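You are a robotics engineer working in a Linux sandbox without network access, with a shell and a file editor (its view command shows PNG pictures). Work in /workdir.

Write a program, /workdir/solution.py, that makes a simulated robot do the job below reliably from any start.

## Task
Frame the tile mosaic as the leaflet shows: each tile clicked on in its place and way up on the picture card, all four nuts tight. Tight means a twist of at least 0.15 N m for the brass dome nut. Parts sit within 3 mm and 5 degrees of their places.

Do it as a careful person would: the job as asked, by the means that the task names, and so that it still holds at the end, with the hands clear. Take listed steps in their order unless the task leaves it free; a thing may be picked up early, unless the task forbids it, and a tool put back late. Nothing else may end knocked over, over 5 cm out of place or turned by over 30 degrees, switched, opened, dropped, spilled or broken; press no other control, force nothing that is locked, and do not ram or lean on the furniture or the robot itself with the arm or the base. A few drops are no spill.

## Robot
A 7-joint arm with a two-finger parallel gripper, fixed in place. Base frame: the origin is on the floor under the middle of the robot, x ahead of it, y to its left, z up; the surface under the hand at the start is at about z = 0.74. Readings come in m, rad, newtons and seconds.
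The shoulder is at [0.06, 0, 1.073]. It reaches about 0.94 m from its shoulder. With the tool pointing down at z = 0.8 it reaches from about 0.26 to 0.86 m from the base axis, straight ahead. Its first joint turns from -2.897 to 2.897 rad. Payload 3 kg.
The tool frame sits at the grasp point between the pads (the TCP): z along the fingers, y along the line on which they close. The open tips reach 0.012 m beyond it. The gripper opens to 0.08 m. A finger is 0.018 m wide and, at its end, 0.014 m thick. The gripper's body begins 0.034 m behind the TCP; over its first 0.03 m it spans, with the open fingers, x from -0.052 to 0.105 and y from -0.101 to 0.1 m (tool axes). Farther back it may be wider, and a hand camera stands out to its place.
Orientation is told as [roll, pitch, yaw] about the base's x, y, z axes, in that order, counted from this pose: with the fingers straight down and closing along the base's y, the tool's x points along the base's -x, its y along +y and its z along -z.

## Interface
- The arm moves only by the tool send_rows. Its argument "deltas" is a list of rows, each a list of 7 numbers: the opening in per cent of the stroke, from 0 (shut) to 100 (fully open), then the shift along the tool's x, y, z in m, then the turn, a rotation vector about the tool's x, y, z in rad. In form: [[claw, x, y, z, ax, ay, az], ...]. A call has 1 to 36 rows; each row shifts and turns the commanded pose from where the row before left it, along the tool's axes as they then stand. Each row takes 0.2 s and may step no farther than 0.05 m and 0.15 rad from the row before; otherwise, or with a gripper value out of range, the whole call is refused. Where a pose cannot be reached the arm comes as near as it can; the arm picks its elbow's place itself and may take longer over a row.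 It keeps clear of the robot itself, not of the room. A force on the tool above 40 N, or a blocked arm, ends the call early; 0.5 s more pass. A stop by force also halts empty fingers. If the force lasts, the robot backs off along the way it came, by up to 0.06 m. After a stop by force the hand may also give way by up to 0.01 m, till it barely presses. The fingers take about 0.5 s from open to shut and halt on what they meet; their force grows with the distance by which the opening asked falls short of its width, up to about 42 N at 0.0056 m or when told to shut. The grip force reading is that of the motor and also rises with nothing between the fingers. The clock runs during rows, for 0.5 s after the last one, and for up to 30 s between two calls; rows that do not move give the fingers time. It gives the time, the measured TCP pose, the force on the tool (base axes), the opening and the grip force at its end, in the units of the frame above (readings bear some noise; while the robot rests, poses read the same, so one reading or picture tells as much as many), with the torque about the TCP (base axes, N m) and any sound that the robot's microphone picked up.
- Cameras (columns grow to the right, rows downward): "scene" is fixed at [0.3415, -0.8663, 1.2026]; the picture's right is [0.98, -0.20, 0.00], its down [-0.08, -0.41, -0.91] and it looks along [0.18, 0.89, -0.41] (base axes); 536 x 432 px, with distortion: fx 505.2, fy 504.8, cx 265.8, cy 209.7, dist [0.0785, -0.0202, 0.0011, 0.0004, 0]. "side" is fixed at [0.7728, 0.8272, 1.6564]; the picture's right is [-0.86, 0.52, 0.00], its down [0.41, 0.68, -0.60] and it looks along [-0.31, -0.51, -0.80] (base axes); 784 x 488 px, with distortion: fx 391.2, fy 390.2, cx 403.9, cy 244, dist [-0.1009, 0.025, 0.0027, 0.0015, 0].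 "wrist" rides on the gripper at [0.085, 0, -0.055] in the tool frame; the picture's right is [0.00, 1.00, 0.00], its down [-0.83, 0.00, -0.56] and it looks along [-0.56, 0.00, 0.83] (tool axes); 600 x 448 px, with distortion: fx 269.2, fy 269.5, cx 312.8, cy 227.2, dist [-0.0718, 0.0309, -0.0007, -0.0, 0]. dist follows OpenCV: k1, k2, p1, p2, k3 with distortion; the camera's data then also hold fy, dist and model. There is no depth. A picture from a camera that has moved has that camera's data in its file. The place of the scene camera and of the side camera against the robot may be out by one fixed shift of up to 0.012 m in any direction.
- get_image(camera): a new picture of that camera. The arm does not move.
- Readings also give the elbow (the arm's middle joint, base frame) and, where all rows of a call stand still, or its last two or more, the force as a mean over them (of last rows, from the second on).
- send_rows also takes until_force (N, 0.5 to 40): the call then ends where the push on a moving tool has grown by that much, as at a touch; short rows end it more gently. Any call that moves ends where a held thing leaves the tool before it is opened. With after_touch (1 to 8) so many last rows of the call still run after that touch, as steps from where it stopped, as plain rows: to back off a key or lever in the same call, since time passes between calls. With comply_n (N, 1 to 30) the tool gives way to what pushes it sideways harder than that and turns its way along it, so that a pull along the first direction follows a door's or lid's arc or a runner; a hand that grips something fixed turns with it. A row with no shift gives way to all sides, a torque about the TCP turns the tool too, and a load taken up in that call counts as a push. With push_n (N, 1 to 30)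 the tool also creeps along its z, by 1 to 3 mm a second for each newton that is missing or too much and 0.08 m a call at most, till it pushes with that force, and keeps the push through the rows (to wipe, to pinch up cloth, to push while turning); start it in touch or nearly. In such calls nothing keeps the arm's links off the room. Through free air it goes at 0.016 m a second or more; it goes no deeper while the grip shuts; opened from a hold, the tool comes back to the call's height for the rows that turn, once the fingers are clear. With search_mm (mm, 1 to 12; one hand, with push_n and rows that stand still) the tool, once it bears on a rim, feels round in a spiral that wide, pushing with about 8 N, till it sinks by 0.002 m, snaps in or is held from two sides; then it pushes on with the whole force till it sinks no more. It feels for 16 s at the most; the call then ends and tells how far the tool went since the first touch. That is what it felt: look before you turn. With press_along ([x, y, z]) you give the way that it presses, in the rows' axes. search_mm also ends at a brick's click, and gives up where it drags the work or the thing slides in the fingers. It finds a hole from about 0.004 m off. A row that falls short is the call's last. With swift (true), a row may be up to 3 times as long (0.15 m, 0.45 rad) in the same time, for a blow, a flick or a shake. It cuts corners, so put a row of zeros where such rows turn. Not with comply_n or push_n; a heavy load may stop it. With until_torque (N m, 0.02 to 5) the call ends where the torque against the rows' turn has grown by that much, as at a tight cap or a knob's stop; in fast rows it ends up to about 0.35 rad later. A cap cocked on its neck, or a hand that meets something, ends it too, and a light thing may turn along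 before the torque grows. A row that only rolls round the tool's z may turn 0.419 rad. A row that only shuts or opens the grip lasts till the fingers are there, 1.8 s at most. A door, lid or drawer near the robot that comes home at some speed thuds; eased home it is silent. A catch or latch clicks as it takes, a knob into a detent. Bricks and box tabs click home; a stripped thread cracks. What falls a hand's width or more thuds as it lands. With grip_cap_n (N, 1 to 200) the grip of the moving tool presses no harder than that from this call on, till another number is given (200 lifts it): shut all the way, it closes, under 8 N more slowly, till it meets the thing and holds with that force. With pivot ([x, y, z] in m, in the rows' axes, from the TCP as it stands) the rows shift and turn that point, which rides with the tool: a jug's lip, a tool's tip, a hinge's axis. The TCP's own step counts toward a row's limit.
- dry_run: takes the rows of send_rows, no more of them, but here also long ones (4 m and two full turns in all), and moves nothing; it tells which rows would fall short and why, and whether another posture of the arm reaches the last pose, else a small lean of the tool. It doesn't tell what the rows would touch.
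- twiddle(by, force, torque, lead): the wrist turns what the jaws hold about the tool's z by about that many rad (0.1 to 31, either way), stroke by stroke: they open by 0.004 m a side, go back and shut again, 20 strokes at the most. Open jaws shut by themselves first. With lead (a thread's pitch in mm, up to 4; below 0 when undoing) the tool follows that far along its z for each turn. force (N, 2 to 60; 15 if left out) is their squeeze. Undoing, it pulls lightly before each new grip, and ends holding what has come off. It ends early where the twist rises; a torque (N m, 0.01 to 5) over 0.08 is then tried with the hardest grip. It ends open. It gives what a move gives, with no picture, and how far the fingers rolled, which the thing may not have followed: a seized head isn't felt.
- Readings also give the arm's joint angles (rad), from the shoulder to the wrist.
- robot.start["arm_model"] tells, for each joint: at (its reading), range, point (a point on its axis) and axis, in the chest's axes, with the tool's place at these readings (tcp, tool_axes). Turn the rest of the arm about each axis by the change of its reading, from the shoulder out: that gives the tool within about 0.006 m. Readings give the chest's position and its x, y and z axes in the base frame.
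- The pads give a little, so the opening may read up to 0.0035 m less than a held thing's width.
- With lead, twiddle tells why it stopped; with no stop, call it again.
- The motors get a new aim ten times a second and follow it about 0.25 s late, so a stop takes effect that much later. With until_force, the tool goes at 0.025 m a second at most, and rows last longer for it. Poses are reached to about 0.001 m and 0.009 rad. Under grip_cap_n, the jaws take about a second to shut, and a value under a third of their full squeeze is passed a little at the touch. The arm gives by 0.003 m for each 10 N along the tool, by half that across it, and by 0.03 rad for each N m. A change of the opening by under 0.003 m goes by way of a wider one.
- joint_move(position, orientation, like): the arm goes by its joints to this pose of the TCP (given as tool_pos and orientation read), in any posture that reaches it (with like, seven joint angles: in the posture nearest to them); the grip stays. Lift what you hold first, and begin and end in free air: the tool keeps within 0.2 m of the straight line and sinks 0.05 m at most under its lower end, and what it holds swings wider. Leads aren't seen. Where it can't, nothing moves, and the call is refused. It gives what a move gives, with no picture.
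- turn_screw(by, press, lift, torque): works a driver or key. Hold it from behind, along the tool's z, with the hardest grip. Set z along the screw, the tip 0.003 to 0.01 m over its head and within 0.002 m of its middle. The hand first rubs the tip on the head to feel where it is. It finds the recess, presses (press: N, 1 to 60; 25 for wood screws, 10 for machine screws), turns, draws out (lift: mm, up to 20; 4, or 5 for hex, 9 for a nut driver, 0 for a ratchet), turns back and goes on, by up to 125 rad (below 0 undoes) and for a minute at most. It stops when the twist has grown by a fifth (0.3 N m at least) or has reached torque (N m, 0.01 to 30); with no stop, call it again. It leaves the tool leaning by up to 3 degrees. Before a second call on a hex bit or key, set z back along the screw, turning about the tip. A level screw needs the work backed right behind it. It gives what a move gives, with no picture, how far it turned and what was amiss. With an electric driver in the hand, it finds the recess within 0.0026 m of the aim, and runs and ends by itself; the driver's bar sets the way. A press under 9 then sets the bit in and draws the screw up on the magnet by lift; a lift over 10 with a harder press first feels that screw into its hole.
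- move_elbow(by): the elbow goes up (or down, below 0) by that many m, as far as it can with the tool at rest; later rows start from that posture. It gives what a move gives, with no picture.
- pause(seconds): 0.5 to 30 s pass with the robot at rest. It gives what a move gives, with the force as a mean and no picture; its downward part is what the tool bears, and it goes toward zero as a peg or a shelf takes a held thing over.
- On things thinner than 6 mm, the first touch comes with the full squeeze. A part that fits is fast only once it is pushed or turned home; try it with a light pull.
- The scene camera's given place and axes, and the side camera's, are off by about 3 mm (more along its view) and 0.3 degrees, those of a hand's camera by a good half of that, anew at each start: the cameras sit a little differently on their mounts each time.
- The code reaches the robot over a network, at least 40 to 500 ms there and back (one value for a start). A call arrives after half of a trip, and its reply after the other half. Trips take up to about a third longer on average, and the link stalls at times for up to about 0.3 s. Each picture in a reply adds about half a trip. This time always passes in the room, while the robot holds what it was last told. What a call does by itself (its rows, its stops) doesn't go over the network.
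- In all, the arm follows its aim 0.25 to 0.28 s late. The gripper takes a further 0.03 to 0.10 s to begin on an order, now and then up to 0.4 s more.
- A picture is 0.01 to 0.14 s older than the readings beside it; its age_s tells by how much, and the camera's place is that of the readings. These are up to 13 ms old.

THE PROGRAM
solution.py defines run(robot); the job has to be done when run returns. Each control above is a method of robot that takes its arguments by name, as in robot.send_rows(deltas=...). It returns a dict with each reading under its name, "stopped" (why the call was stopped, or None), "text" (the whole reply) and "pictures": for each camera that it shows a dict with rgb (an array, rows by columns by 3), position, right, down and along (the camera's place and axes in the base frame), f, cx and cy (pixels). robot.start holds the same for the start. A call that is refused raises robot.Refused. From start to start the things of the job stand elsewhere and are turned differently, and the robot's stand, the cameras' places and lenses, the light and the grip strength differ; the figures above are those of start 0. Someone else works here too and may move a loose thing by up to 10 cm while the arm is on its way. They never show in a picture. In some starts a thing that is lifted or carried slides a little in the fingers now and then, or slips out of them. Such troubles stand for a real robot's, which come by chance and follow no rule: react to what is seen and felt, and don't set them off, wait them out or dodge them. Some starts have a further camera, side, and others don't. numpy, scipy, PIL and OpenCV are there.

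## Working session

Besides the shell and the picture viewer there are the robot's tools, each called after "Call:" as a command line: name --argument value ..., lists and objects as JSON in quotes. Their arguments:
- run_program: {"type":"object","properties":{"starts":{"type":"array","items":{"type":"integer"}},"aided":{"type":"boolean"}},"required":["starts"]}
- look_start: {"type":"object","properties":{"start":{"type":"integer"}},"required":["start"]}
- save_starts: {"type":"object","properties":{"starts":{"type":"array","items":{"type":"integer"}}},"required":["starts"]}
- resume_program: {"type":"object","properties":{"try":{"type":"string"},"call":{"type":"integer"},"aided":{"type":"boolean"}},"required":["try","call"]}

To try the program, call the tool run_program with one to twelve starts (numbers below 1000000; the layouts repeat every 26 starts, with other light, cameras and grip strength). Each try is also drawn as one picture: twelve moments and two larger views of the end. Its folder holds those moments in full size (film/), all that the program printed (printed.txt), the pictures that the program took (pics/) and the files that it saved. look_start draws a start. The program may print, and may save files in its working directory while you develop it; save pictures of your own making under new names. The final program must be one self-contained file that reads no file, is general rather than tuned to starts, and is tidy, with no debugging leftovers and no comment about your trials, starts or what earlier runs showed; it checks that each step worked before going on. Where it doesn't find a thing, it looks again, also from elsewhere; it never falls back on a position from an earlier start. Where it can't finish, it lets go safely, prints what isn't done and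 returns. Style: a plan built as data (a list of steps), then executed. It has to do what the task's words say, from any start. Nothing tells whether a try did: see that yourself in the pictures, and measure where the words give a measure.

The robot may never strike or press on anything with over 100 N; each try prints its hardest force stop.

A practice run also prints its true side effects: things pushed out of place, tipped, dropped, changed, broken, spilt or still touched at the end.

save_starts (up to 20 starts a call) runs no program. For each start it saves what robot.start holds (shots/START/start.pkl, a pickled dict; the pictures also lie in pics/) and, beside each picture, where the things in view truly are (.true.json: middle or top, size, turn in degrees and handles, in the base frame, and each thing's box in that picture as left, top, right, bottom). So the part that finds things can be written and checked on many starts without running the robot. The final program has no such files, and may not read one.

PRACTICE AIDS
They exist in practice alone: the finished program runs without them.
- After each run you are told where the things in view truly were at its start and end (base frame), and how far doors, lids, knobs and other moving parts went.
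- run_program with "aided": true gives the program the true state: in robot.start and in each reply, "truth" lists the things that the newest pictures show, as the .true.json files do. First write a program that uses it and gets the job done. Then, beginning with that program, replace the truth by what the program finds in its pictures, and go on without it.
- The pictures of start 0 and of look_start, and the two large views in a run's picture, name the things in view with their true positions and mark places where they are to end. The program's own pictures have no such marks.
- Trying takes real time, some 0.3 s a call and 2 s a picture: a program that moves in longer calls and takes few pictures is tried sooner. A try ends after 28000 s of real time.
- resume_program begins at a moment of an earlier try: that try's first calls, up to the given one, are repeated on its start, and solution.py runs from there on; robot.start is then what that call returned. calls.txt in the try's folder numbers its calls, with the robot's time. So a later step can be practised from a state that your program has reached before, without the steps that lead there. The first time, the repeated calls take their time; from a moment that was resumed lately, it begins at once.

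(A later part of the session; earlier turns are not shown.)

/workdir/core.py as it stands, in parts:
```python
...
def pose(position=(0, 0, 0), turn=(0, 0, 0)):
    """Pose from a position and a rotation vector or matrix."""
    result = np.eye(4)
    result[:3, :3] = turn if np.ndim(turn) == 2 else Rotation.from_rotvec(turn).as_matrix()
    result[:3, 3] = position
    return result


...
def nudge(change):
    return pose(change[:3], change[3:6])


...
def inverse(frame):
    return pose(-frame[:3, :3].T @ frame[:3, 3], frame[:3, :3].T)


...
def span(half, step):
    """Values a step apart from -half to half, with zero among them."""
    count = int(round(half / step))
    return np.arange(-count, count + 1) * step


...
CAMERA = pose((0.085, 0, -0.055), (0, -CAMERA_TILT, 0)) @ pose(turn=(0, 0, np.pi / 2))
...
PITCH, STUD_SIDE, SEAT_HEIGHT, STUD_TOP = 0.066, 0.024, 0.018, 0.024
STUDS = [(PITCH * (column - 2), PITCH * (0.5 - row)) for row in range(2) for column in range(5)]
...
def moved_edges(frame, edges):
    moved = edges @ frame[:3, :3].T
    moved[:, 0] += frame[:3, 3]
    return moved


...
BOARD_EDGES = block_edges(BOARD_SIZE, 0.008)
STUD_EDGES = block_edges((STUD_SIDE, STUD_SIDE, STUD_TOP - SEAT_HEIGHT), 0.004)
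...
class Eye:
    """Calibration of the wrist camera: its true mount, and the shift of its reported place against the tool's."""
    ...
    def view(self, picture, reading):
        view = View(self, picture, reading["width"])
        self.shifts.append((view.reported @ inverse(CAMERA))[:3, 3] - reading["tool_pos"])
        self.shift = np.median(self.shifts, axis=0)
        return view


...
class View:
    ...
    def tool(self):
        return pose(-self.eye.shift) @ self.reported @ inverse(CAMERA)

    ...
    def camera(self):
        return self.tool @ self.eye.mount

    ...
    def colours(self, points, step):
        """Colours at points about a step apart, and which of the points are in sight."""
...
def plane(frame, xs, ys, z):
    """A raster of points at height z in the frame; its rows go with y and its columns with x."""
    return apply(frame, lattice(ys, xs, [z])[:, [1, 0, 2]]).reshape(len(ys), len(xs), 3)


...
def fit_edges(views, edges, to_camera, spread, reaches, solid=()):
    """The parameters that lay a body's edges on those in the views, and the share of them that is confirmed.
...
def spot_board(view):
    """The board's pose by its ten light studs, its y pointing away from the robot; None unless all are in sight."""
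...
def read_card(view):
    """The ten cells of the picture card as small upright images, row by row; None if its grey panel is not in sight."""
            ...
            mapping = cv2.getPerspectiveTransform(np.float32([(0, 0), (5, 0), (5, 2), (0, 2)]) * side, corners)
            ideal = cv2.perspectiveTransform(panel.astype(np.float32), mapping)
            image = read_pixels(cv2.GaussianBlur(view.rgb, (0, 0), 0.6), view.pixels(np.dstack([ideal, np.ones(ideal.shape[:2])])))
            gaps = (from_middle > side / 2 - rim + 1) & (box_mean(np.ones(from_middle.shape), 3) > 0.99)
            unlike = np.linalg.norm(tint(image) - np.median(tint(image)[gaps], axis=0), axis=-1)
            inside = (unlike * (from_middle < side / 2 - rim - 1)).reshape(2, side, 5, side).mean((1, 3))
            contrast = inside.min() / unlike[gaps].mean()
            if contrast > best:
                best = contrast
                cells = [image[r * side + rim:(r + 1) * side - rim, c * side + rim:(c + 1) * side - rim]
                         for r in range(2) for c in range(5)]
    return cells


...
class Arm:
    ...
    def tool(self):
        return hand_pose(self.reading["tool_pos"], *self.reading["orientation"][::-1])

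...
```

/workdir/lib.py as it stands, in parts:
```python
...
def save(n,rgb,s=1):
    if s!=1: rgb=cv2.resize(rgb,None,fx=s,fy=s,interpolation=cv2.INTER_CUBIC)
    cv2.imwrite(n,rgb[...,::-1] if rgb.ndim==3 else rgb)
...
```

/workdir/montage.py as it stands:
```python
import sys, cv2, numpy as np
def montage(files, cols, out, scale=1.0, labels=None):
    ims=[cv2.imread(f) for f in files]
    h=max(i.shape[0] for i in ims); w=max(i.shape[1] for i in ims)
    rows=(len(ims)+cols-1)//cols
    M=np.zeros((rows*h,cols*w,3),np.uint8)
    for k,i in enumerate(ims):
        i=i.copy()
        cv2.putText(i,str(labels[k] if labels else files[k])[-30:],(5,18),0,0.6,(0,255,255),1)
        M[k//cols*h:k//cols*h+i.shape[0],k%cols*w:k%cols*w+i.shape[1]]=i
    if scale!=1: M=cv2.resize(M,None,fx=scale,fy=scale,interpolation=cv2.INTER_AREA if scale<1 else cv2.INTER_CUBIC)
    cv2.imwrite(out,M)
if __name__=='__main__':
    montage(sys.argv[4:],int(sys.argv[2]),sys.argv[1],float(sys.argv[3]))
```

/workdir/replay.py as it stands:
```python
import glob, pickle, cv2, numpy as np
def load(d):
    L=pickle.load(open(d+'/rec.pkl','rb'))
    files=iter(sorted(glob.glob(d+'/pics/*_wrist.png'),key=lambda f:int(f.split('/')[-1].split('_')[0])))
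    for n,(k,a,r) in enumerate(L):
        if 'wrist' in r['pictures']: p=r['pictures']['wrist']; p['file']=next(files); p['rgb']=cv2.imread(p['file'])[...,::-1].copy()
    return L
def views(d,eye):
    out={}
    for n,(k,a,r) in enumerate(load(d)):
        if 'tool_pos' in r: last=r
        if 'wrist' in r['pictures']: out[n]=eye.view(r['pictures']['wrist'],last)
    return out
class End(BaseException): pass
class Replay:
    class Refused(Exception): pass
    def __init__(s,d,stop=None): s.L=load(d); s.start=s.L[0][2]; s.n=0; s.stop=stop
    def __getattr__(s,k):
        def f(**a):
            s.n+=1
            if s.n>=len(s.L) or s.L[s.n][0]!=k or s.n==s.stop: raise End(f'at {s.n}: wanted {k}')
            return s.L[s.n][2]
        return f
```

Call:
run_program --starts '[28,29,30,31,33,35,37,40,41,44,46,49]'

```text
start 28: the program ran to its end; ended at 41 s after 17 calls; force stops 0; side effects: none; picture: runs/010_start28/film.png
truly, at the start (base frame, m): long frame rail middle [0.348, -0.236, 0.75], turned -136.0 degrees; short frame rail middle [0.721, -0.231, 0.75], turned -42.0 degrees; long frame rail middle [0.413, -0.24, 0.75], turned -134.0 degrees; short frame rail middle [0.249, -0.549, 0.75], turned -144.0 degrees; brass dome nut middle [0.606, -0.032, 0.747], turned 180.0 degrees; brass dome nut middle [0.765, 0.037, 0.747], turned 51.0 degrees; brass dome nut middle [0.213, -0.467, 0.747], turned 67.0 degrees; brass dome nut middle [0.271, -0.43, 0.747], turned 120.0 degrees; red poured tile middle [0.343, -0.731, 0.746], turned -67.0 degrees; orange poured tile middle [0.735, -0.125, 0.746], turned 27.0 degrees; yellow poured tile middle [0.117, -0.464, 0.746], turned -64.0 degrees; green poured tile middle [0.785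, -0.039, 0.746], turned 169.0 degrees; teal poured tile middle [0.793, -0.198, 0.746], turned -73.0 degrees; purple poured tile middle [0.057, -0.618, 0.746], turned 85.0 degrees; pink poured tile middle [0.844, -0.099, 0.746], turned -110.0 degrees; white poured tile middle [0.128, -0.676, 0.746], turned 26.0 degrees
truly, at the end (base frame, m): long frame rail middle [0.348, -0.236, 0.75], turned -136.0 degrees; short frame rail middle [0.721, -0.231, 0.75], turned -42.0 degrees; long frame rail middle [0.413, -0.24, 0.75], turned -134.0 degrees; short frame rail middle [0.249, -0.549, 0.75], turned -144.0 degrees; brass dome nut middle [0.606, -0.032, 0.747], turned 180.0 degrees; brass dome nut middle [0.765, 0.037, 0.747], turned 51.0 degrees; brass dome nut middle [0.213, -0.467, 0.747], turned 67.0 degrees; brass dome nut middle [0.271, -0.43, 0.747], turned 120.0 degrees; red poured tile middle [0.343, -0.731, 0.746], turned -67.0 degrees; orange poured tile middle [0.735, -0.125, 0.746], turned 27.0 degrees; yellow poured tile middle [0.117, -0.464, 0.746], turned -64.0 degrees; green poured tile middle [0.785, -0.039, 0.746], turned 169.0 degrees; teal poured tile middle [0.793, -0.198, 0.746], turned -73.0 degrees; purple poured tile middle [0.057, -0.618, 0.746], turned 85.0 degrees; pink poured tile middle [0.844, -0.099, 0.746], turned -110.0 degrees; white poured tile middle [0.128, -0.676, 0.746], turned 26.0 degrees
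! card True

start 29: the program ran to its end; ended at 37 s after 16 calls; force stops 0; side effects: none; picture: runs/010_start29/film.png
truly, at the start (base frame, m): long frame rail middle [0.338, -0.303, 0.75], turned -135.0 degrees; short frame rail middle [0.73, -0.262, 0.75], turned -61.0 degrees; long frame rail middle [0.394, -0.336, 0.75], turned -133.0 degrees; short frame rail middle [0.357, -0.622, 0.75], turned -45.0 degrees; brass dome nut middle [0.702, 0.045, 0.747], turned -18.0 degrees; brass dome nut middle [0.595, -0.172, 0.747], turned 139.0 degrees; brass dome nut middle [0.138, -0.801, 0.747], turned 88.0 degrees; brass dome nut middle [0.349, -0.721, 0.747], turned -162.0 degrees; red poured tile middle [0.153, -0.535, 0.746], turned -163.0 degrees; orange poured tile middle [0.791, -0.192, 0.746], turned -60.0 degrees; yellow poured tile middle [0.232, -0.698, 0.746], turned 38.0 degrees; green poured tile middle [0.619, -0.045, 0.746], turned 73.0 degrees; teal poured tile middle [0.774, -0.051, 0.746], turned -48.0 degrees; purple poured tile middle [0.108, -0.684, 0.746], turned 116.0 degrees; pink poured tile middle [0.538, -0.108, 0.746], turned -145.0 degrees; white poured tile middle [0.207, -0.596, 0.746], turned -139.0 degrees
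truly, at the end (base frame, m): long frame rail middle [0.338, -0.303, 0.75], turned -135.0 degrees; short frame rail middle [0.73, -0.262, 0.75], turned -61.0 degrees; long frame rail middle [0.394, -0.336, 0.75], turned -133.0 degrees; short frame rail middle [0.357, -0.622, 0.75], turned -45.0 degrees; brass dome nut middle [0.702, 0.045, 0.747], turned -18.0 degrees; brass dome nut middle [0.595, -0.172, 0.747], turned 139.0 degrees; brass dome nut middle [0.138, -0.801, 0.747], turned 88.0 degrees; brass dome nut middle [0.349, -0.721, 0.747], turned -162.0 degrees; red poured tile middle [0.153, -0.535, 0.746], turned -163.0 degrees; orange poured tile middle [0.791, -0.192, 0.746], turned -60.0 degrees; yellow poured tile middle [0.232, -0.698, 0.746], turned 38.0 degrees; green poured tile middle [0.619, -0.045, 0.746], turned 73.0 degrees; teal poured tile middle [0.774, -0.051, 0.746], turned -48.0 degrees; purple poured tile middle [0.108, -0.684, 0.746], turned 116.0 degrees; pink poured tile middle [0.538, -0.108, 0.746], turned -145.0 degrees; white poured tile middle [0.207, -0.596, 0.746], turned -139.0 degrees
! card True

start 30: the program ran to its end; ended at 40 s after 17 calls; force stops 0; side effects: none; picture: runs/010_start30/film.png
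truly, at the start (base frame, m): long frame rail middle [0.369, 0.109, 0.75], turned -89.0 degrees; short frame rail middle [0.541, 0.349, 0.75], turned -171.0 degrees; long frame rail middle [0.429, 0.038, 0.75], turned -88.0 degrees; short frame rail middle [0.687, -0.268, 0.75], turned -88.0 degrees; brass dome nut middle [0.333, 0.376, 0.747], turned -21.0 degrees; brass dome nut middle [0.422, 0.269, 0.747], turned 153.0 degrees; brass dome nut middle [0.344, -0.414, 0.747], turned 120.0 degrees; brass dome nut middle [0.349, -0.212, 0.747], turned 60.0 degrees; red poured tile middle [0.404, -0.314, 0.746], turned -11.0 degrees; orange poured tile middle [0.365, 0.497, 0.746], turned -34.0 degrees; yellow poured tile middle [0.586, -0.294, 0.746], turned -27.0 degrees; green poured tile middle [0.393, 0.402, 0.746], turned -81.0 degrees; teal poured tile middle [0.647, 0.423, 0.746], turned -103.0 degrees; purple poured tile middle [0.624, -0.193, 0.746], turned -112.0 degrees; pink poured tile middle [0.53, 0.606, 0.746], turned 83.0 degrees; white poured tile middle [0.488, -0.29, 0.746], turned 23.0 degrees
truly, at the end (base frame, m): long frame rail middle [0.369, 0.109, 0.75], turned -89.0 degrees; short frame rail middle [0.541, 0.349, 0.75], turned -171.0 degrees; long frame rail middle [0.429, 0.038, 0.75], turned -88.0 degrees; short frame rail middle [0.687, -0.268, 0.75], turned -88.0 degrees; brass dome nut middle [0.333, 0.376, 0.747], turned -21.0 degrees; brass dome nut middle [0.422, 0.269, 0.747], turned 153.0 degrees; brass dome nut middle [0.344, -0.414, 0.747], turned 120.0 degrees; brass dome nut middle [0.349, -0.212, 0.747], turned 60.0 degrees; red poured tile middle [0.404, -0.314, 0.746], turned -11.0 degrees; orange poured tile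 middle [0.365, 0.497, 0.746], turned -34.0 degrees; yellow poured tile middle [0.586, -0.294, 0.746], turned -27.0 degrees; green poured tile middle [0.393, 0.402, 0.746], turned -81.0 degrees; teal poured tile middle [0.647, 0.423, 0.746], turned -103.0 degrees; purple poured tile middle [0.624, -0.193, 0.746], turned -112.0 degrees; pink poured tile middle [0.53, 0.606, 0.746], turned 83.0 degrees; white poured tile middle [0.488, -0.29, 0.746], turned 23.0 degrees
! card True

start 31: the program ran to its end; ended at 35 s after 16 calls; force stops 0; side effects: none; picture: runs/010_start31/film.png
truly, at the start (base frame, m): long frame rail middle [0.402, 0.162, 0.75], turned -48.0 degrees; short frame rail middle [0.437, 0.496, 0.75], turned 54.0 degrees; long frame rail middle [0.497, 0.162, 0.75], turned -40.0 degrees; short frame rail middle [0.775, 0.144, 0.75], turned 41.0 degrees; brass dome nut middle [0.161, 0.538, 0.747], turned -161.0 degrees; brass dome nut middle [0.331, 0.38, 0.747], turned 39.0 degrees; brass dome nut middle [0.655, -0.012, 0.747], turned 56.0 degrees; brass dome nut middle [0.778, -0.062, 0.747], turned 155.0 degrees; red poured tile middle [0.873, 0.111, 0.746], turned -43.0 degrees; orange poured tile middle [0.246, 0.473, 0.746], turned 114.0 degrees; yellow poured tile middle [0.935, 0.002, 0.746], turned 57.0 degrees; green poured tile middle [0.216, 0.371, 0.746], turned 33.0 degrees; teal poured tile middle [0.263, 0.743, 0.746], turned 20.0 degrees; purple poured tile middle [0.671, -0.09, 0.746], turned -114.0 degrees; pink poured tile middle [0.336, 0.659, 0.746], turned 82.0 degrees; white poured tile middle [0.836, 0.032, 0.746], turned 172.0 degrees
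truly, at the end (base frame, m): long frame rail middle [0.402, 0.162, 0.75], turned -48.0 degrees; short frame rail middle [0.437, 0.496, 0.75], turned 54.0 degrees; long frame rail middle [0.497, 0.162, 0.75], turned -40.0 degrees; short frame rail middle [0.775, 0.144, 0.75], turned 41.0 degrees; brass dome nut middle [0.161, 0.538, 0.747], turned -161.0 degrees; brass dome nut middle [0.331, 0.38, 0.747], turned 39.0 degrees; brass dome nut middle [0.655, -0.012, 0.747], turned 56.0 degrees; brass dome nut middle [0.778, -0.062, 0.747], turned 155.0 degrees; red poured tile middle [0.873, 0.111, 0.746], turned -43.0 degrees; orange poured tile middle [0.246, 0.473, 0.746], turned 114.0 degrees; yellow poured tile middle [0.935, 0.002, 0.746], turned 57.0 degrees; green poured tile middle [0.216, 0.371, 0.746], turned 33.0 degrees; teal poured tile middle [0.263, 0.743, 0.746], turned 20.0 degrees; purple poured tile middle [0.671, -0.09, 0.746], turned -114.0 degrees; pink poured tile middle [0.336, 0.659, 0.746], turned 82.0 degrees; white poured tile middle [0.836, 0.032, 0.746], turned 172.0 degrees
! card True

start 33: the program ran to its end; ended at 41 s after 17 calls; force stops 0; side effects: none; picture: runs/010_start33/film.png
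truly, at the start (base frame, m): long frame rail middle [0.311, -0.205, 0.75], turned -134.0 degrees; short frame rail middle [0.827, -0.193, 0.75], turned 37.0 degrees; long frame rail middle [0.352, -0.244, 0.75], turned -134.0 degrees; short frame rail middle [0.296, -0.571, 0.75], turned -41.0 degrees; brass dome nut middle [0.562, -0.118, 0.747], turned 98.0 degrees; brass dome nut middle [0.687, -0.104, 0.747], turned -162.0 degrees; brass dome nut middle [0.185, -0.263, 0.747], turned 5.0 degrees; brass dome nut middle [0.141, -0.458, 0.747], turned 141.0 degrees; red poured tile middle [0.13, -0.383, 0.746], turned 145.0 degrees; orange poured tile middle [0.819, -0.072, 0.746], turned 135.0 degrees; yellow poured tile middle [0.201, -0.764, 0.746], turned -15.0 degrees; green poured tile middle [0.647, -0.214, 0.746], turned -39.0 degrees; teal poured tile middle [0.69, -0.012, 0.746], turned -28.0 degrees; purple poured tile middle [0.068, -0.755, 0.746], turned -6.0 degrees; pink poured tile middle [0.535, -0.044, 0.746], turned 131.0 degrees; white poured tile middle [0.202, -0.62, 0.746], turned -50.0 degrees
truly, at the end (base frame, m): long frame rail middle [0.311, -0.205, 0.75], turned -134.0 degrees; short frame rail middle [0.827, -0.193, 0.75], turned 37.0 degrees; long frame rail middle [0.352, -0.244, 0.75], turned -134.0 degrees; short frame rail middle [0.296, -0.571, 0.75], turned -41.0 degrees; brass dome nut middle [0.562, -0.118, 0.747], turned 98.0 degrees; brass dome nut middle [0.687, -0.104, 0.747], turned -162.0 degrees; brass dome nut middle [0.185, -0.263, 0.747], turned 5.0 degrees; brass dome nut middle [0.141, -0.458, 0.747], turned 141.0 degrees; red poured tile middle [0.13, -0.383, 0.746], turned 145.0 degrees; orange poured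 tile middle [0.819, -0.072, 0.746], turned 135.0 degrees; yellow poured tile middle [0.201, -0.764, 0.746], turned -15.0 degrees; green poured tile middle [0.647, -0.214, 0.746], turned -39.0 degrees; teal poured tile middle [0.69, -0.012, 0.746], turned -28.0 degrees; purple poured tile middle [0.068, -0.755, 0.746], turned -6.0 degrees; pink poured tile middle [0.535, -0.044, 0.746], turned 131.0 degrees; white poured tile middle [0.202, -0.62, 0.746], turned -50.0 degrees
! card True

start 35: the program ran to its end; ended at 35 s after 17 calls; force stops 0; side effects: none; picture: runs/010_start35/film.png
truly, at the start (base frame, m): long frame rail middle [0.292, -0.141, 0.75], turned 41.0 degrees; short frame rail middle [0.6, -0.029, 0.75], turned -61.0 degrees; long frame rail middle [0.351, -0.201, 0.75], turned -134.0 degrees; short frame rail middle [0.111, -0.613, 0.75], turned 42.0 degrees; brass dome nut middle [0.538, 0.093, 0.747], turned -21.0 degrees; brass dome nut middle [0.864, 0.007, 0.747], turned 105.0 degrees; brass dome nut middle [0.002, -0.494, 0.747], turned 53.0 degrees; brass dome nut middle [0.084, -0.36, 0.747], turned 134.0 degrees; red poured tile middle [0.274, -0.494, 0.746], turned 111.0 degrees; orange poured tile middle [0.647, 0.109, 0.746], turned 58.0 degrees; yellow poured tile middle [0.061, -0.519, 0.746], turned 152.0 degrees; green poured tile middle [0.591, 0.157, 0.746], turned -53.0 degrees; teal poured tile middle [0.749, -0.028, 0.746], turned -105.0 degrees; purple poured tile middle [0.124, -0.464, 0.746], turned 61.0 degrees; pink poured tile middle [0.782, 0.177, 0.746], turned 72.0 degrees; white poured tile middle [0.215, -0.703, 0.746], turned -71.0 degrees
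truly, at the end (base frame, m): long frame rail middle [0.292, -0.141, 0.75], turned 41.0 degrees; short frame rail middle [0.6, -0.029, 0.75], turned -61.0 degrees; long frame rail middle [0.351, -0.201, 0.75], turned -134.0 degrees; short frame rail middle [0.111, -0.613, 0.75], turned 42.0 degrees; brass dome nut middle [0.538, 0.093, 0.747], turned -21.0 degrees; brass dome nut middle [0.864, 0.007, 0.747], turned 105.0 degrees; brass dome nut middle [0.084, -0.36, 0.747], turned 134.0 degrees; red poured tile middle [0.274, -0.494, 0.746], turned 111.0 degrees; orange poured tile middle [0.647, 0.109, 0.746], turned 58.0 degrees; yellow poured tile middle [0.061, -0.519, 0.746], turned 152.0 degrees; green poured tile middle [0.591, 0.157, 0.746], turned -53.0 degrees; teal poured tile middle [0.749, -0.028, 0.746], turned -105.0 degrees; purple poured tile middle [0.124, -0.464, 0.746], turned 61.0 degrees; pink poured tile middle [0.782, 0.177, 0.746], turned 72.0 degrees; white poured tile middle [0.215, -0.703, 0.746], turned -71.0 degrees; blue poured tile middle [0.893, 0.088, 0.746], turned -153.0 degrees
! card True

start 37: the program ran to its end; ended at 33 s after 17 calls; force stops 0; side effects: none; picture: runs/010_start37/film.png
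truly, at the start (base frame, m): long frame rail middle [0.321, -0.192, 0.75], turned -134.0 degrees; short frame rail middle [0.713, -0.212, 0.75], turned 49.0 degrees; long frame rail middle [0.328, -0.28, 0.75], turned -139.0 degrees; short frame rail middle [0.271, -0.533, 0.75], turned 136.0 degrees; brass dome nut middle [0.623, 0.076, 0.747], turned 142.0 degrees; brass dome nut middle [0.688, 0.117, 0.747], turned -64.0 degrees; brass dome nut middle [0.288, -0.655, 0.747], turned 89.0 degrees; brass dome nut middle [0.027, -0.522, 0.747], turned -51.0 degrees; red poured tile middle [0.12, -0.517, 0.746], turned 125.0 degrees; orange poured tile middle [0.688, -0.124, 0.746], turned -154.0 degrees; yellow poured tile middle [0.252, -0.806, 0.746], turned -169.0 degrees; green poured tile middle [0.529, -0.108, 0.746], turned 96.0 degrees; teal poured tile middle [0.867, -0.013, 0.746], turned -131.0 degrees; purple poured tile middle [0.207, -0.696, 0.746], turned -13.0 degrees; pink poured tile middle [0.769, -0.058, 0.746], turned 77.0 degrees; white poured tile middle [0.061, -0.436, 0.746], turned -69.0 degrees
truly, at the end (base frame, m): long frame rail middle [0.321, -0.192, 0.75], turned -134.0 degrees; short frame rail middle [0.713, -0.212, 0.75], turned 49.0 degrees; long frame rail middle [0.328, -0.28, 0.75], turned -139.0 degrees; short frame rail middle [0.271, -0.533, 0.75], turned 136.0 degrees; brass dome nut middle [0.623, 0.076, 0.747], turned 142.0 degrees; brass dome nut middle [0.688, 0.117, 0.747], turned -64.0 degrees; brass dome nut middle [0.288, -0.655, 0.747], turned 89.0 degrees; brass dome nut middle [0.027, -0.522, 0.747], turned -51.0 degrees; red poured tile middle [0.12, -0.517, 0.746], turned 125.0 degrees; orange poured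 tile middle [0.688, -0.124, 0.746], turned -154.0 degrees; yellow poured tile middle [0.252, -0.806, 0.746], turned -169.0 degrees; green poured tile middle [0.529, -0.108, 0.746], turned 96.0 degrees; teal poured tile middle [0.867, -0.013, 0.746], turned -131.0 degrees; purple poured tile middle [0.207, -0.696, 0.746], turned -13.0 degrees; pink poured tile middle [0.769, -0.058, 0.746], turned 77.0 degrees; white poured tile middle [0.061, -0.436, 0.746], turned -69.0 degrees
! card True

start 40: the program ran to its end; ended at 46 s after 17 calls; force stops 0; side effects: none; picture: runs/010_start40/film.png
truly, at the start (base frame, m): long frame rail middle [0.36, 0.198, 0.75], turned -95.0 degrees; short frame rail middle [0.561, 0.406, 0.75], turned -2.0 degrees; long frame rail middle [0.43, 0.154, 0.75], turned -89.0 degrees; short frame rail middle [0.462, -0.094, 0.75], turned 177.0 degrees; brass dome nut middle [0.355, 0.47, 0.747], turned -1.0 degrees; brass dome nut middle [0.539, 0.548, 0.747], turned 158.0 degrees; brass dome nut middle [0.448, -0.27, 0.747], turned -40.0 degrees; brass dome nut middle [0.356, -0.149, 0.747], turned 36.0 degrees; red poured tile middle [0.628, -0.374, 0.746], turned -72.0 degrees; orange poured tile middle [0.604, 0.521, 0.746], turned 139.0 degrees; yellow poured tile middle [0.594, -0.24, 0.746], turned -79.0 degrees; green poured tile middle [0.414, 0.437, 0.746], turned -96.0 degrees; teal poured tile middle [0.641, 0.641, 0.746], turned 94.0 degrees; purple poured tile middle [0.699, -0.164, 0.746], turned 87.0 degrees; pink poured tile middle [0.358, 0.559, 0.746], turned -40.0 degrees; white poured tile middle [0.381, -0.253, 0.746], turned 114.0 degrees
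truly, at the end (base frame, m): long frame rail middle [0.36, 0.198, 0.75], turned -95.0 degrees; short frame rail middle [0.561, 0.406, 0.75], turned -2.0 degrees; long frame rail middle [0.43, 0.154, 0.75], turned -89.0 degrees; short frame rail middle [0.462, -0.094, 0.75], turned 177.0 degrees; brass dome nut middle [0.355, 0.47, 0.747], turned -1.0 degrees; brass dome nut middle [0.539, 0.548, 0.747], turned 158.0 degrees; brass dome nut middle [0.448, -0.27, 0.747], turned -40.0 degrees; brass dome nut middle [0.356, -0.149, 0.747], turned 36.0 degrees; red poured tile middle [0.628, -0.374, 0.746], turned -72.0 degrees; orange poured tile middle [0.604, 0.521, 0.746], turned 139.0 degrees; yellow poured tile middle [0.594, -0.24, 0.746], turned -79.0 degrees; green poured tile middle [0.414, 0.437, 0.746], turned -96.0 degrees; teal poured tile middle [0.641, 0.641, 0.746], turned 94.0 degrees; purple poured tile middle [0.699, -0.164, 0.746], turned 87.0 degrees; pink poured tile middle [0.358, 0.559, 0.746], turned -40.0 degrees; white poured tile middle [0.381, -0.253, 0.746], turned 114.0 degrees
! card True

start 41: the program ran to its end; ended at 36 s after 17 calls; force stops 0; side effects: none; picture: runs/010_start41/film.png
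truly, at the start (base frame, m): long frame rail middle [0.46, 0.116, 0.75], turned -85.0 degrees; short frame rail middle [0.682, 0.337, 0.75], turned -6.0 degrees; long frame rail middle [0.538, 0.066, 0.75], turned 92.0 degrees; short frame rail middle [0.67, -0.132, 0.75], turned 5.0 degrees; brass dome nut middle [0.671, 0.408, 0.747], turned 51.0 degrees; brass dome nut middle [0.66, 0.596, 0.747], turned -114.0 degrees; brass dome nut middle [0.63, -0.302, 0.747], turned 58.0 degrees; brass dome nut middle [0.579, -0.311, 0.747], turned 169.0 degrees; red poured tile middle [0.733, -0.22, 0.746], turned 14.0 degrees; orange poured tile middle [0.758, 0.471, 0.746], turned 161.0 degrees; yellow poured tile middle [0.795, -0.337, 0.746], turned 88.0 degrees; green poured tile middle [0.587, 0.427, 0.746], turned -26.0 degrees; teal poured tile middle [0.558, 0.636, 0.746], turned 152.0 degrees; purple poured tile middle [0.51, -0.208, 0.746], turned -142.0 degrees; pink poured tile middle [0.507, 0.512, 0.746], turned -10.0 degrees; white poured tile middle [0.561, -0.399, 0.746], turned 5.0 degrees
truly, at the end (base frame, m): long frame rail middle [0.46, 0.116, 0.75], turned -85.0 degrees; short frame rail middle [0.682, 0.337, 0.75], turned -6.0 degrees; long frame rail middle [0.538, 0.066, 0.75], turned 92.0 degrees; short frame rail middle [0.67, -0.132, 0.75], turned 5.0 degrees; brass dome nut middle [0.671, 0.408, 0.747], turned 51.0 degrees; brass dome nut middle [0.66, 0.596, 0.747], turned -114.0 degrees; brass dome nut middle [0.63, -0.302, 0.747], turned 58.0 degrees; brass dome nut middle [0.579, -0.311, 0.747], turned 169.0 degrees; red poured tile middle [0.733, -0.22, 0.746], turned 14.0 degrees; orange poured tile middle [0.758, 0.471,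 0.746], turned 161.0 degrees; yellow poured tile middle [0.795, -0.337, 0.746], turned 88.0 degrees; green poured tile middle [0.587, 0.427, 0.746], turned -26.0 degrees; teal poured tile middle [0.558, 0.636, 0.746], turned 152.0 degrees; purple poured tile middle [0.51, -0.208, 0.746], turned -142.0 degrees; pink poured tile middle [0.507, 0.512, 0.746], turned -10.0 degrees; white poured tile middle [0.561, -0.399, 0.746], turned 5.0 degrees
! card True

start 44: the program ran to its end; ended at 36 s after 17 calls; force stops 0; side effects: none; picture: runs/010_start44/film.png
truly, at the start (base frame, m): long frame rail middle [0.46, 0.06, 0.75], turned -90.0 degrees; short frame rail middle [0.683, 0.326, 0.75], turned -3.0 degrees; long frame rail middle [0.526, -0.019, 0.75], turned -94.0 degrees; short frame rail middle [0.698, -0.194, 0.75], turned 8.0 degrees; brass dome nut middle [0.425, 0.451, 0.747], turned 39.0 degrees; brass dome nut middle [0.545, 0.252, 0.747], turned 113.0 degrees; brass dome nut middle [0.696, -0.312, 0.747], turned -155.0 degrees; brass dome nut middle [0.784, -0.256, 0.747], turned -150.0 degrees; red poured tile middle [0.814, -0.44, 0.746], turned -150.0 degrees; orange poured tile middle [0.449, 0.3, 0.746], turned 74.0 degrees; yellow poured tile middle [0.762, -0.339, 0.746], turned -147.0 degrees; green poured tile middle [0.505, 0.392, 0.746], turned 111.0 degrees; teal poured tile middle [0.648, 0.588, 0.746], turned -112.0 degrees; purple poured tile middle [0.476, -0.313, 0.746], turned 82.0 degrees; pink poured tile middle [0.608, 0.468, 0.746], turned -147.0 degrees; white poured tile middle [0.645, -0.384, 0.746], turned -18.0 degrees
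truly, at the end (base frame, m): long frame rail middle [0.46, 0.06, 0.75], turned -90.0 degrees; short frame rail middle [0.683, 0.326, 0.75], turned -3.0 degrees; long frame rail middle [0.526, -0.019, 0.75], turned -94.0 degrees; short frame rail middle [0.698, -0.194, 0.75], turned 8.0 degrees; brass dome nut middle [0.545, 0.252, 0.747], turned 113.0 degrees; brass dome nut middle [0.696, -0.312, 0.747], turned -155.0 degrees; brass dome nut middle [0.784, -0.256, 0.747], turned -150.0 degrees; red poured tile middle [0.814, -0.44, 0.746], turned -150.0 degrees; orange poured tile middle [0.449, 0.3, 0.746], turned 74.0 degrees; yellow poured tile middle [0.762, -0.339, 0.746], turned -147.0 degrees; green poured tile middle [0.505, 0.392, 0.746], turned 111.0 degrees; teal poured tile middle [0.648, 0.588, 0.746], turned -112.0 degrees; purple poured tile middle [0.476, -0.313, 0.746], turned 82.0 degrees; pink poured tile middle [0.608, 0.468, 0.746], turned -147.0 degrees; white poured tile middle [0.645, -0.384, 0.746], turned -18.0 degrees; blue poured tile middle [0.748, 0.395, 0.746], turned -62.0 degrees
! card True

start 46: the program ran to its end; ended at 36 s after 17 calls; force stops 0; side effects: none; picture: runs/010_start46/film.png
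truly, at the start (base frame, m): long frame rail middle [0.429, 0.156, 0.75], turned -88.0 degrees; short frame rail middle [0.648, 0.336, 0.75], turned 4.0 degrees; long frame rail middle [0.495, 0.156, 0.75], turned 91.0 degrees; short frame rail middle [0.608, -0.183, 0.75], turned -2.0 degrees; brass dome nut middle [0.422, 0.425, 0.747], turned -86.0 degrees; brass dome nut middle [0.379, 0.401, 0.747], turned 160.0 degrees; brass dome nut middle [0.48, -0.073, 0.747], turned -9.0 degrees; brass dome nut middle [0.382, -0.233, 0.747], turned -159.0 degrees; red poured tile middle [0.666, -0.399, 0.746], turned -76.0 degrees; orange poured tile middle [0.657, 0.505, 0.746], turned -124.0 degrees; yellow poured tile middle [0.7, -0.256, 0.746], turned 2.0 degrees; green poured tile middle [0.429, 0.496, 0.746], turned 156.0 degrees; teal poured tile middle [0.619, 0.65, 0.746], turned 94.0 degrees; purple poured tile middle [0.497, -0.379, 0.746], turned -128.0 degrees; pink poured tile middle [0.57, 0.412, 0.746], turned 124.0 degrees; white poured tile middle [0.585, -0.247, 0.746], turned 83.0 degrees
truly, at the end (base frame, m): long frame rail middle [0.429, 0.156, 0.75], turned -88.0 degrees; short frame rail middle [0.648, 0.336, 0.75], turned 4.0 degrees; long frame rail middle [0.495, 0.156, 0.75], turned 91.0 degrees; short frame rail middle [0.608, -0.183, 0.75], turned -2.0 degrees; brass dome nut middle [0.422, 0.425, 0.747], turned -86.0 degrees; brass dome nut middle [0.379, 0.401, 0.747], turned 160.0 degrees; brass dome nut middle [0.48, -0.073, 0.747], turned -9.0 degrees; brass dome nut middle [0.382, -0.233, 0.747], turned -159.0 degrees; red poured tile middle [0.666, -0.399, 0.746], turned -76.0 degrees; orange poured tile middle [0.657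, 0.505, 0.746], turned -124.0 degrees; yellow poured tile middle [0.7, -0.256, 0.746], turned 2.0 degrees; green poured tile middle [0.429, 0.496, 0.746], turned 156.0 degrees; teal poured tile middle [0.619, 0.65, 0.746], turned 94.0 degrees; purple poured tile middle [0.497, -0.379, 0.746], turned -128.0 degrees; pink poured tile middle [0.57, 0.412, 0.746], turned 124.0 degrees; white poured tile middle [0.585, -0.247, 0.746], turned 83.0 degrees
! card True

start 49: the program ran to its end; ended at 37 s after 17 calls; force stops 0; side effects: none; picture: runs/010_start49/film.png
truly, at the start (base frame, m): long frame rail middle [0.395, 0.304, 0.75], turned -88.0 degrees; short frame rail middle [0.654, 0.561, 0.75], turned 161.0 degrees; long frame rail middle [0.494, 0.099, 0.75], turned -89.0 degrees; short frame rail middle [0.677, -0.063, 0.75], turned 24.0 degrees; brass dome nut middle [0.53, 0.489, 0.747], turned 63.0 degrees; brass dome nut middle [0.473, 0.525, 0.747], turned 153.0 degrees; brass dome nut middle [0.554, -0.314, 0.747], turned 112.0 degrees; brass dome nut middle [0.444, -0.134, 0.747], turned -47.0 degrees; red poured tile middle [0.641, -0.213, 0.746], turned -121.0 degrees; orange poured tile middle [0.409, 0.553, 0.746], turned -87.0 degrees; yellow poured tile middle [0.747, -0.201, 0.746], turned -65.0 degrees; green poured tile middle [0.424, 0.664, 0.746], turned 65.0 degrees; teal poured tile middle [0.703, 0.47, 0.746], turned 8.0 degrees; purple poured tile middle [0.519, -0.162, 0.746], turned 145.0 degrees; pink poured tile middle [0.512, 0.666, 0.746], turned -21.0 degrees; white poured tile middle [0.712, -0.319, 0.746], turned 37.0 degrees
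truly, at the end (base frame, m): long frame rail middle [0.395, 0.304, 0.75], turned -88.0 degrees; short frame rail middle [0.654, 0.561, 0.75], turned 161.0 degrees; long frame rail middle [0.494, 0.099, 0.75], turned -89.0 degrees; short frame rail middle [0.677, -0.063, 0.75], turned 24.0 degrees; brass dome nut middle [0.53, 0.489, 0.747], turned 63.0 degrees; brass dome nut middle [0.473, 0.525, 0.747], turned 153.0 degrees; brass dome nut middle [0.554, -0.314, 0.747], turned 112.0 degrees; brass dome nut middle [0.444, -0.134, 0.747], turned -47.0 degrees; red poured tile middle [0.641, -0.213, 0.746], turned -121.0 degrees; orange poured tile middle [0.409, 0.553, 0.746], turned -87.0 degrees; yellow poured tile middle [0.747, -0.201, 0.746], turned -65.0 degrees; green poured tile middle [0.424, 0.664, 0.746], turned 65.0 degrees; teal poured tile middle [0.703, 0.47, 0.746], turned 8.0 degrees; purple poured tile middle [0.519, -0.162, 0.746], turned 145.0 degrees; pink poured tile middle [0.512, 0.666, 0.746], turned -21.0 degrees; white poured tile middle [0.712, -0.319, 0.746], turned 37.0 degrees
! card True
```

```bash
cd /workdir && cat > t4.py <<'EOF'
from core import *
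import lib,glob,pickle,time,replay
np.set_printoptions(precision=2,suppress=True,linewidth=200)
E=np.vstack([BOARD_EDGES]+[moved_edges(pose((x,y,SEAT_HEIGHT)),STUD_EDGES) for x,y in STUDS])
out={}; ims=[]
for d in sorted(glob.glob('runs/010*')):
    eye=Eye(); V=list(replay.views(d,eye).values()); t=time.time()
    b=spot_board(V[-8])
    x,s=fit_edges([V[-8]],E,lambda x,view: inverse(view.camera)@b@nudge(x),(.006,.006,.004,0,0,.03),(.006,.004,.003,.0015,.001)); b=b@nudge(x)
    x,s=fit_edges(V[-4:]+[V[-6]],E,lambda x,view: inverse(view.tool@CAMERA@nudge(x[6:]))@b@nudge(x),(.004,.004,.004,.002,.002,.01,.002,.002,.002,.004,.004,.004),(.005,.003,.002,.0015,.001,.001))
    b=b@nudge(x); eye.mount=CAMERA@nudge(x[6:])
    per=[fit_edges([v],E,lambda x,view: inverse(view.camera)@b@nudge(x),(.003,.003,.003,0,0,.01),(.002,.001,.001)) for v in V[-4:-1]]
    print(d[-2:],'z',round(b[2,3],4),'tilt',x[3:5]*1e3,'mount',(eye.mount[:3,3]-CAMERA[:3,3])*1e3,x[9:]*1e3,'sh',eye.shift*1e3,round(s,2),np.abs([p[0][[0,1,2,5]] for p in per]).max(0)*1e3,round(time.time()-t,1))
    out[d]=(b,eye.mount)
    rgb,seen=V[-6].colours(plane(b,span(.45,.002),np.arange(0.3,0.06,-.002),0),.002); rgb=rgb.copy()
    for y in (.135,.175): rgb[int(round((.3-y)/.002)),::6]=(255,0,0)
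    ims.append(rgb)
pickle.dump(out,open('cal.pkl','wb'))
lib.save('v/a.png',np.vstack([np.hstack(ims[i:i+3]) for i in range(0,12,3)]).astype(np.uint8))
EOF
python t4.py
```

```text
28 z 0.739 tilt [-0.29  0.3 ] mount [ 0.08 -0.01  1.25] [ 0.98 -0.82  2.22] sh [-1.45  0.08 -0.04] 0.86 [0.28 0.14 0.47 0.85] 1.3
29 z 0.7391 tilt [-1.14 -0.8 ] mount [ 0.28  1.79 -3.79] [-4.79  1.92 -2.11] sh [-0.55 -1.69 -0.31] 0.86 [0.11 0.18 0.12 0.7 ] 1.4
30 z 0.7387 tilt [-0.02  0.89] mount [ 0.01 -1.15 -1.21] [ 1.64  4.25 -1.41] sh [ 0.78 -0.89 -0.03] 0.86 [0.18 0.12 0.34 0.52] 1.3
31 z 0.7397 tilt [-1.11  0.04] mount [-1.81  0.31  1.97] [-2.08  0.7   1.04] sh [ 1.19 -0.7  -0.13] 0.86 [0.09 0.14 0.47 0.64] 1.4
33 z 0.7402 tilt [-0.68  0.17] mount [ 2.55  1.96 -2.07] [-3.18 -1.11 -0.31] sh [-0.24  1.49 -0.04] 0.85 [0.06 0.26 0.14 0.39] 1.3
35 z 0.7397 tilt [-1.4   0.86] mount [ 1.46  0.25 -2.34] [-1.01 -0.22  2.45] sh [-1.27  1.23 -0.15] 0.86 [0.31 0.25 0.34 0.88] 1.4
37 z 0.7394 tilt [-1.02  0.52] mount [ 0.68 -1.24  3.04] [-1.93  2.36  2.77] sh [-0.74  0.95 -0.09] 0.85 [0.1  0.09 0.18 0.16] 1.3
40 z 0.7391 tilt [-0.13  0.69] mount [ 2.12  0.44 -1.31] [-1.68  1.15 -1.93] sh [ 1.49 -0.31 -0.07] 0.86 [0.2  0.1  0.11 0.68] 1.4
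41 z 0.7396 tilt [-0.39 -1.51] mount [ 0.43  1.02 -1.06] [-1.96  3.12 -0.74] sh [-1.45 -0.28 -0.02] 0.86 [0.08 0.08 0.19 0.44] 1.4
44 z 0.7396 tilt [-0.48  0.63] mount [ 2.23 -1.39 -3.82] [-2.29 -0.1  -3.65] sh [0.27 1.15 0.01] 0.85 [0.08 0.09 0.23 0.45] 1.3
46 z 0.739 tilt [0.46 1.14] mount [-0.46 -0.06  1.5 ] [ 1.29 -0.83  1.21] sh [ 0.39 -1.17  0.17] 0.85 [0.15 0.03 0.18 0.48] 1.3
49 z 0.7388 tilt [0.35 0.02] mount [-0.45 -1.88 -0.67] [-1.    0.35 -1.74] sh [-0.98 -1.15  0.06] 0.87 [0.07 0.01 0.2  0.15] 1.4
```

View /workdir/v/a.png

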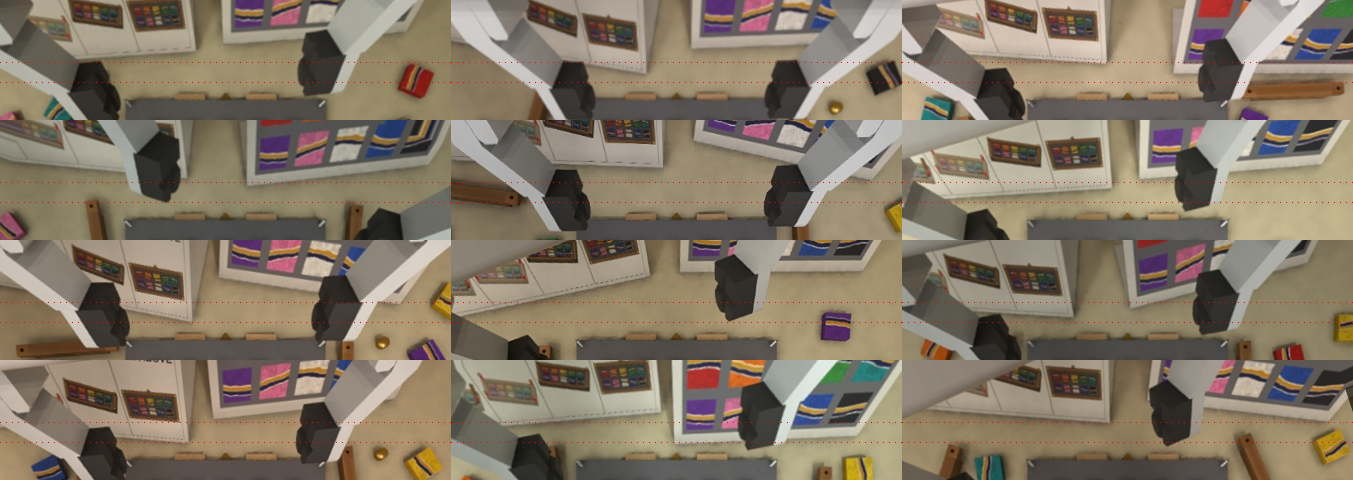

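```bash
cd /workdir && sed -e 's/                best = contrast/                best = contrast; DBG[:]=[corners]/' core.py > dbg.py && cat > t3.py <<'EOF'
import dbg; dbg.DBG=[]
from dbg import *
import replay,lib,pickle
np.set_printoptions(precision=3,suppress=True,linewidth=200)
cal=pickle.load(open('cal.pkl','rb'))
for d,(b,m) in cal.items():
    eye=Eye(); eye.mount=m; V=list(replay.views(d,eye).values()); v=V[-1]
    read_card(v); c=DBG[0]
    obj=np.float32([(0,2,0),(5,2,0),(5,0,0),(0,0,0)])*0.05
    ok,r,t=cv2.solvePnP(obj,c,np.eye(3),None,flags=cv2.SOLVEPNP_IPPE)
    P=inverse(b)@v.camera@pose(t.ravel(),r.ravel())
    print(d[-2:],'normal',P[:3,2],'lean',np.degrees(np.arcsin(P[2,2])).round(1),'BL',P[:3,3],'cam',(inverse(b)@v.camera)[:3,3])
EOF
python t3.py; python montage.py v/a.png 2 1 runs/010_start46/pics/000_scene.png runs/010_start46/pics/000_side.png $(ls runs/010_start46/pics/*wrist.png | tail -3 | head -1) $(ls runs/010_start46/pics/*wrist.png | tail -1)
```

```text
28 normal [ 0.078 -0.914  0.397] lean 23.4 BL [0.054 0.161 0.081] cam [ 0.189 -0.035  0.274]
29 normal [ 0.055 -0.888  0.457] lean 27.2 BL [0.08  0.151 0.084] cam [ 0.193 -0.035  0.277]
30 normal [ 0.011 -0.873  0.487] lean 29.2 BL [0.127 0.113 0.085] cam [ 0.194 -0.034  0.277]
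31 normal [ 0.054 -0.898  0.436] lean 25.9 BL [0.085 0.137 0.076] cam [ 0.191 -0.035  0.279]
33 normal [-0.192 -0.864  0.467] lean 27.8 BL [0.083 0.191 0.081] cam [ 0.189 -0.036  0.275]
35 normal [ 0.094 -0.894  0.439] lean 26.0 BL [0.075 0.136 0.083] cam [ 0.189 -0.037  0.276]
37 normal [-0.095 -0.897  0.432] lean 25.6 BL [0.05  0.166 0.082] cam [ 0.192 -0.032  0.278]
40 normal [ 0.065 -0.931  0.36 ] lean 21.1 BL [0.065 0.176 0.082] cam [ 0.191 -0.037  0.275]
41 normal [ 0.248 -0.857  0.452] lean 26.9 BL [0.061 0.123 0.083] cam [ 0.191 -0.036  0.277]
44 normal [ 0.119 -0.905  0.409] lean 24.1 BL [0.038 0.138 0.081] cam [ 0.191 -0.041  0.272]
46 normal [ 0.057 -0.893  0.446] lean 26.5 BL [0.054 0.101 0.082] cam [ 0.19  -0.032  0.276]
49 normal [-0.039 -0.883  0.468] lean 27.9 BL [0.091 0.157 0.086] cam [ 0.192 -0.035  0.276]
```

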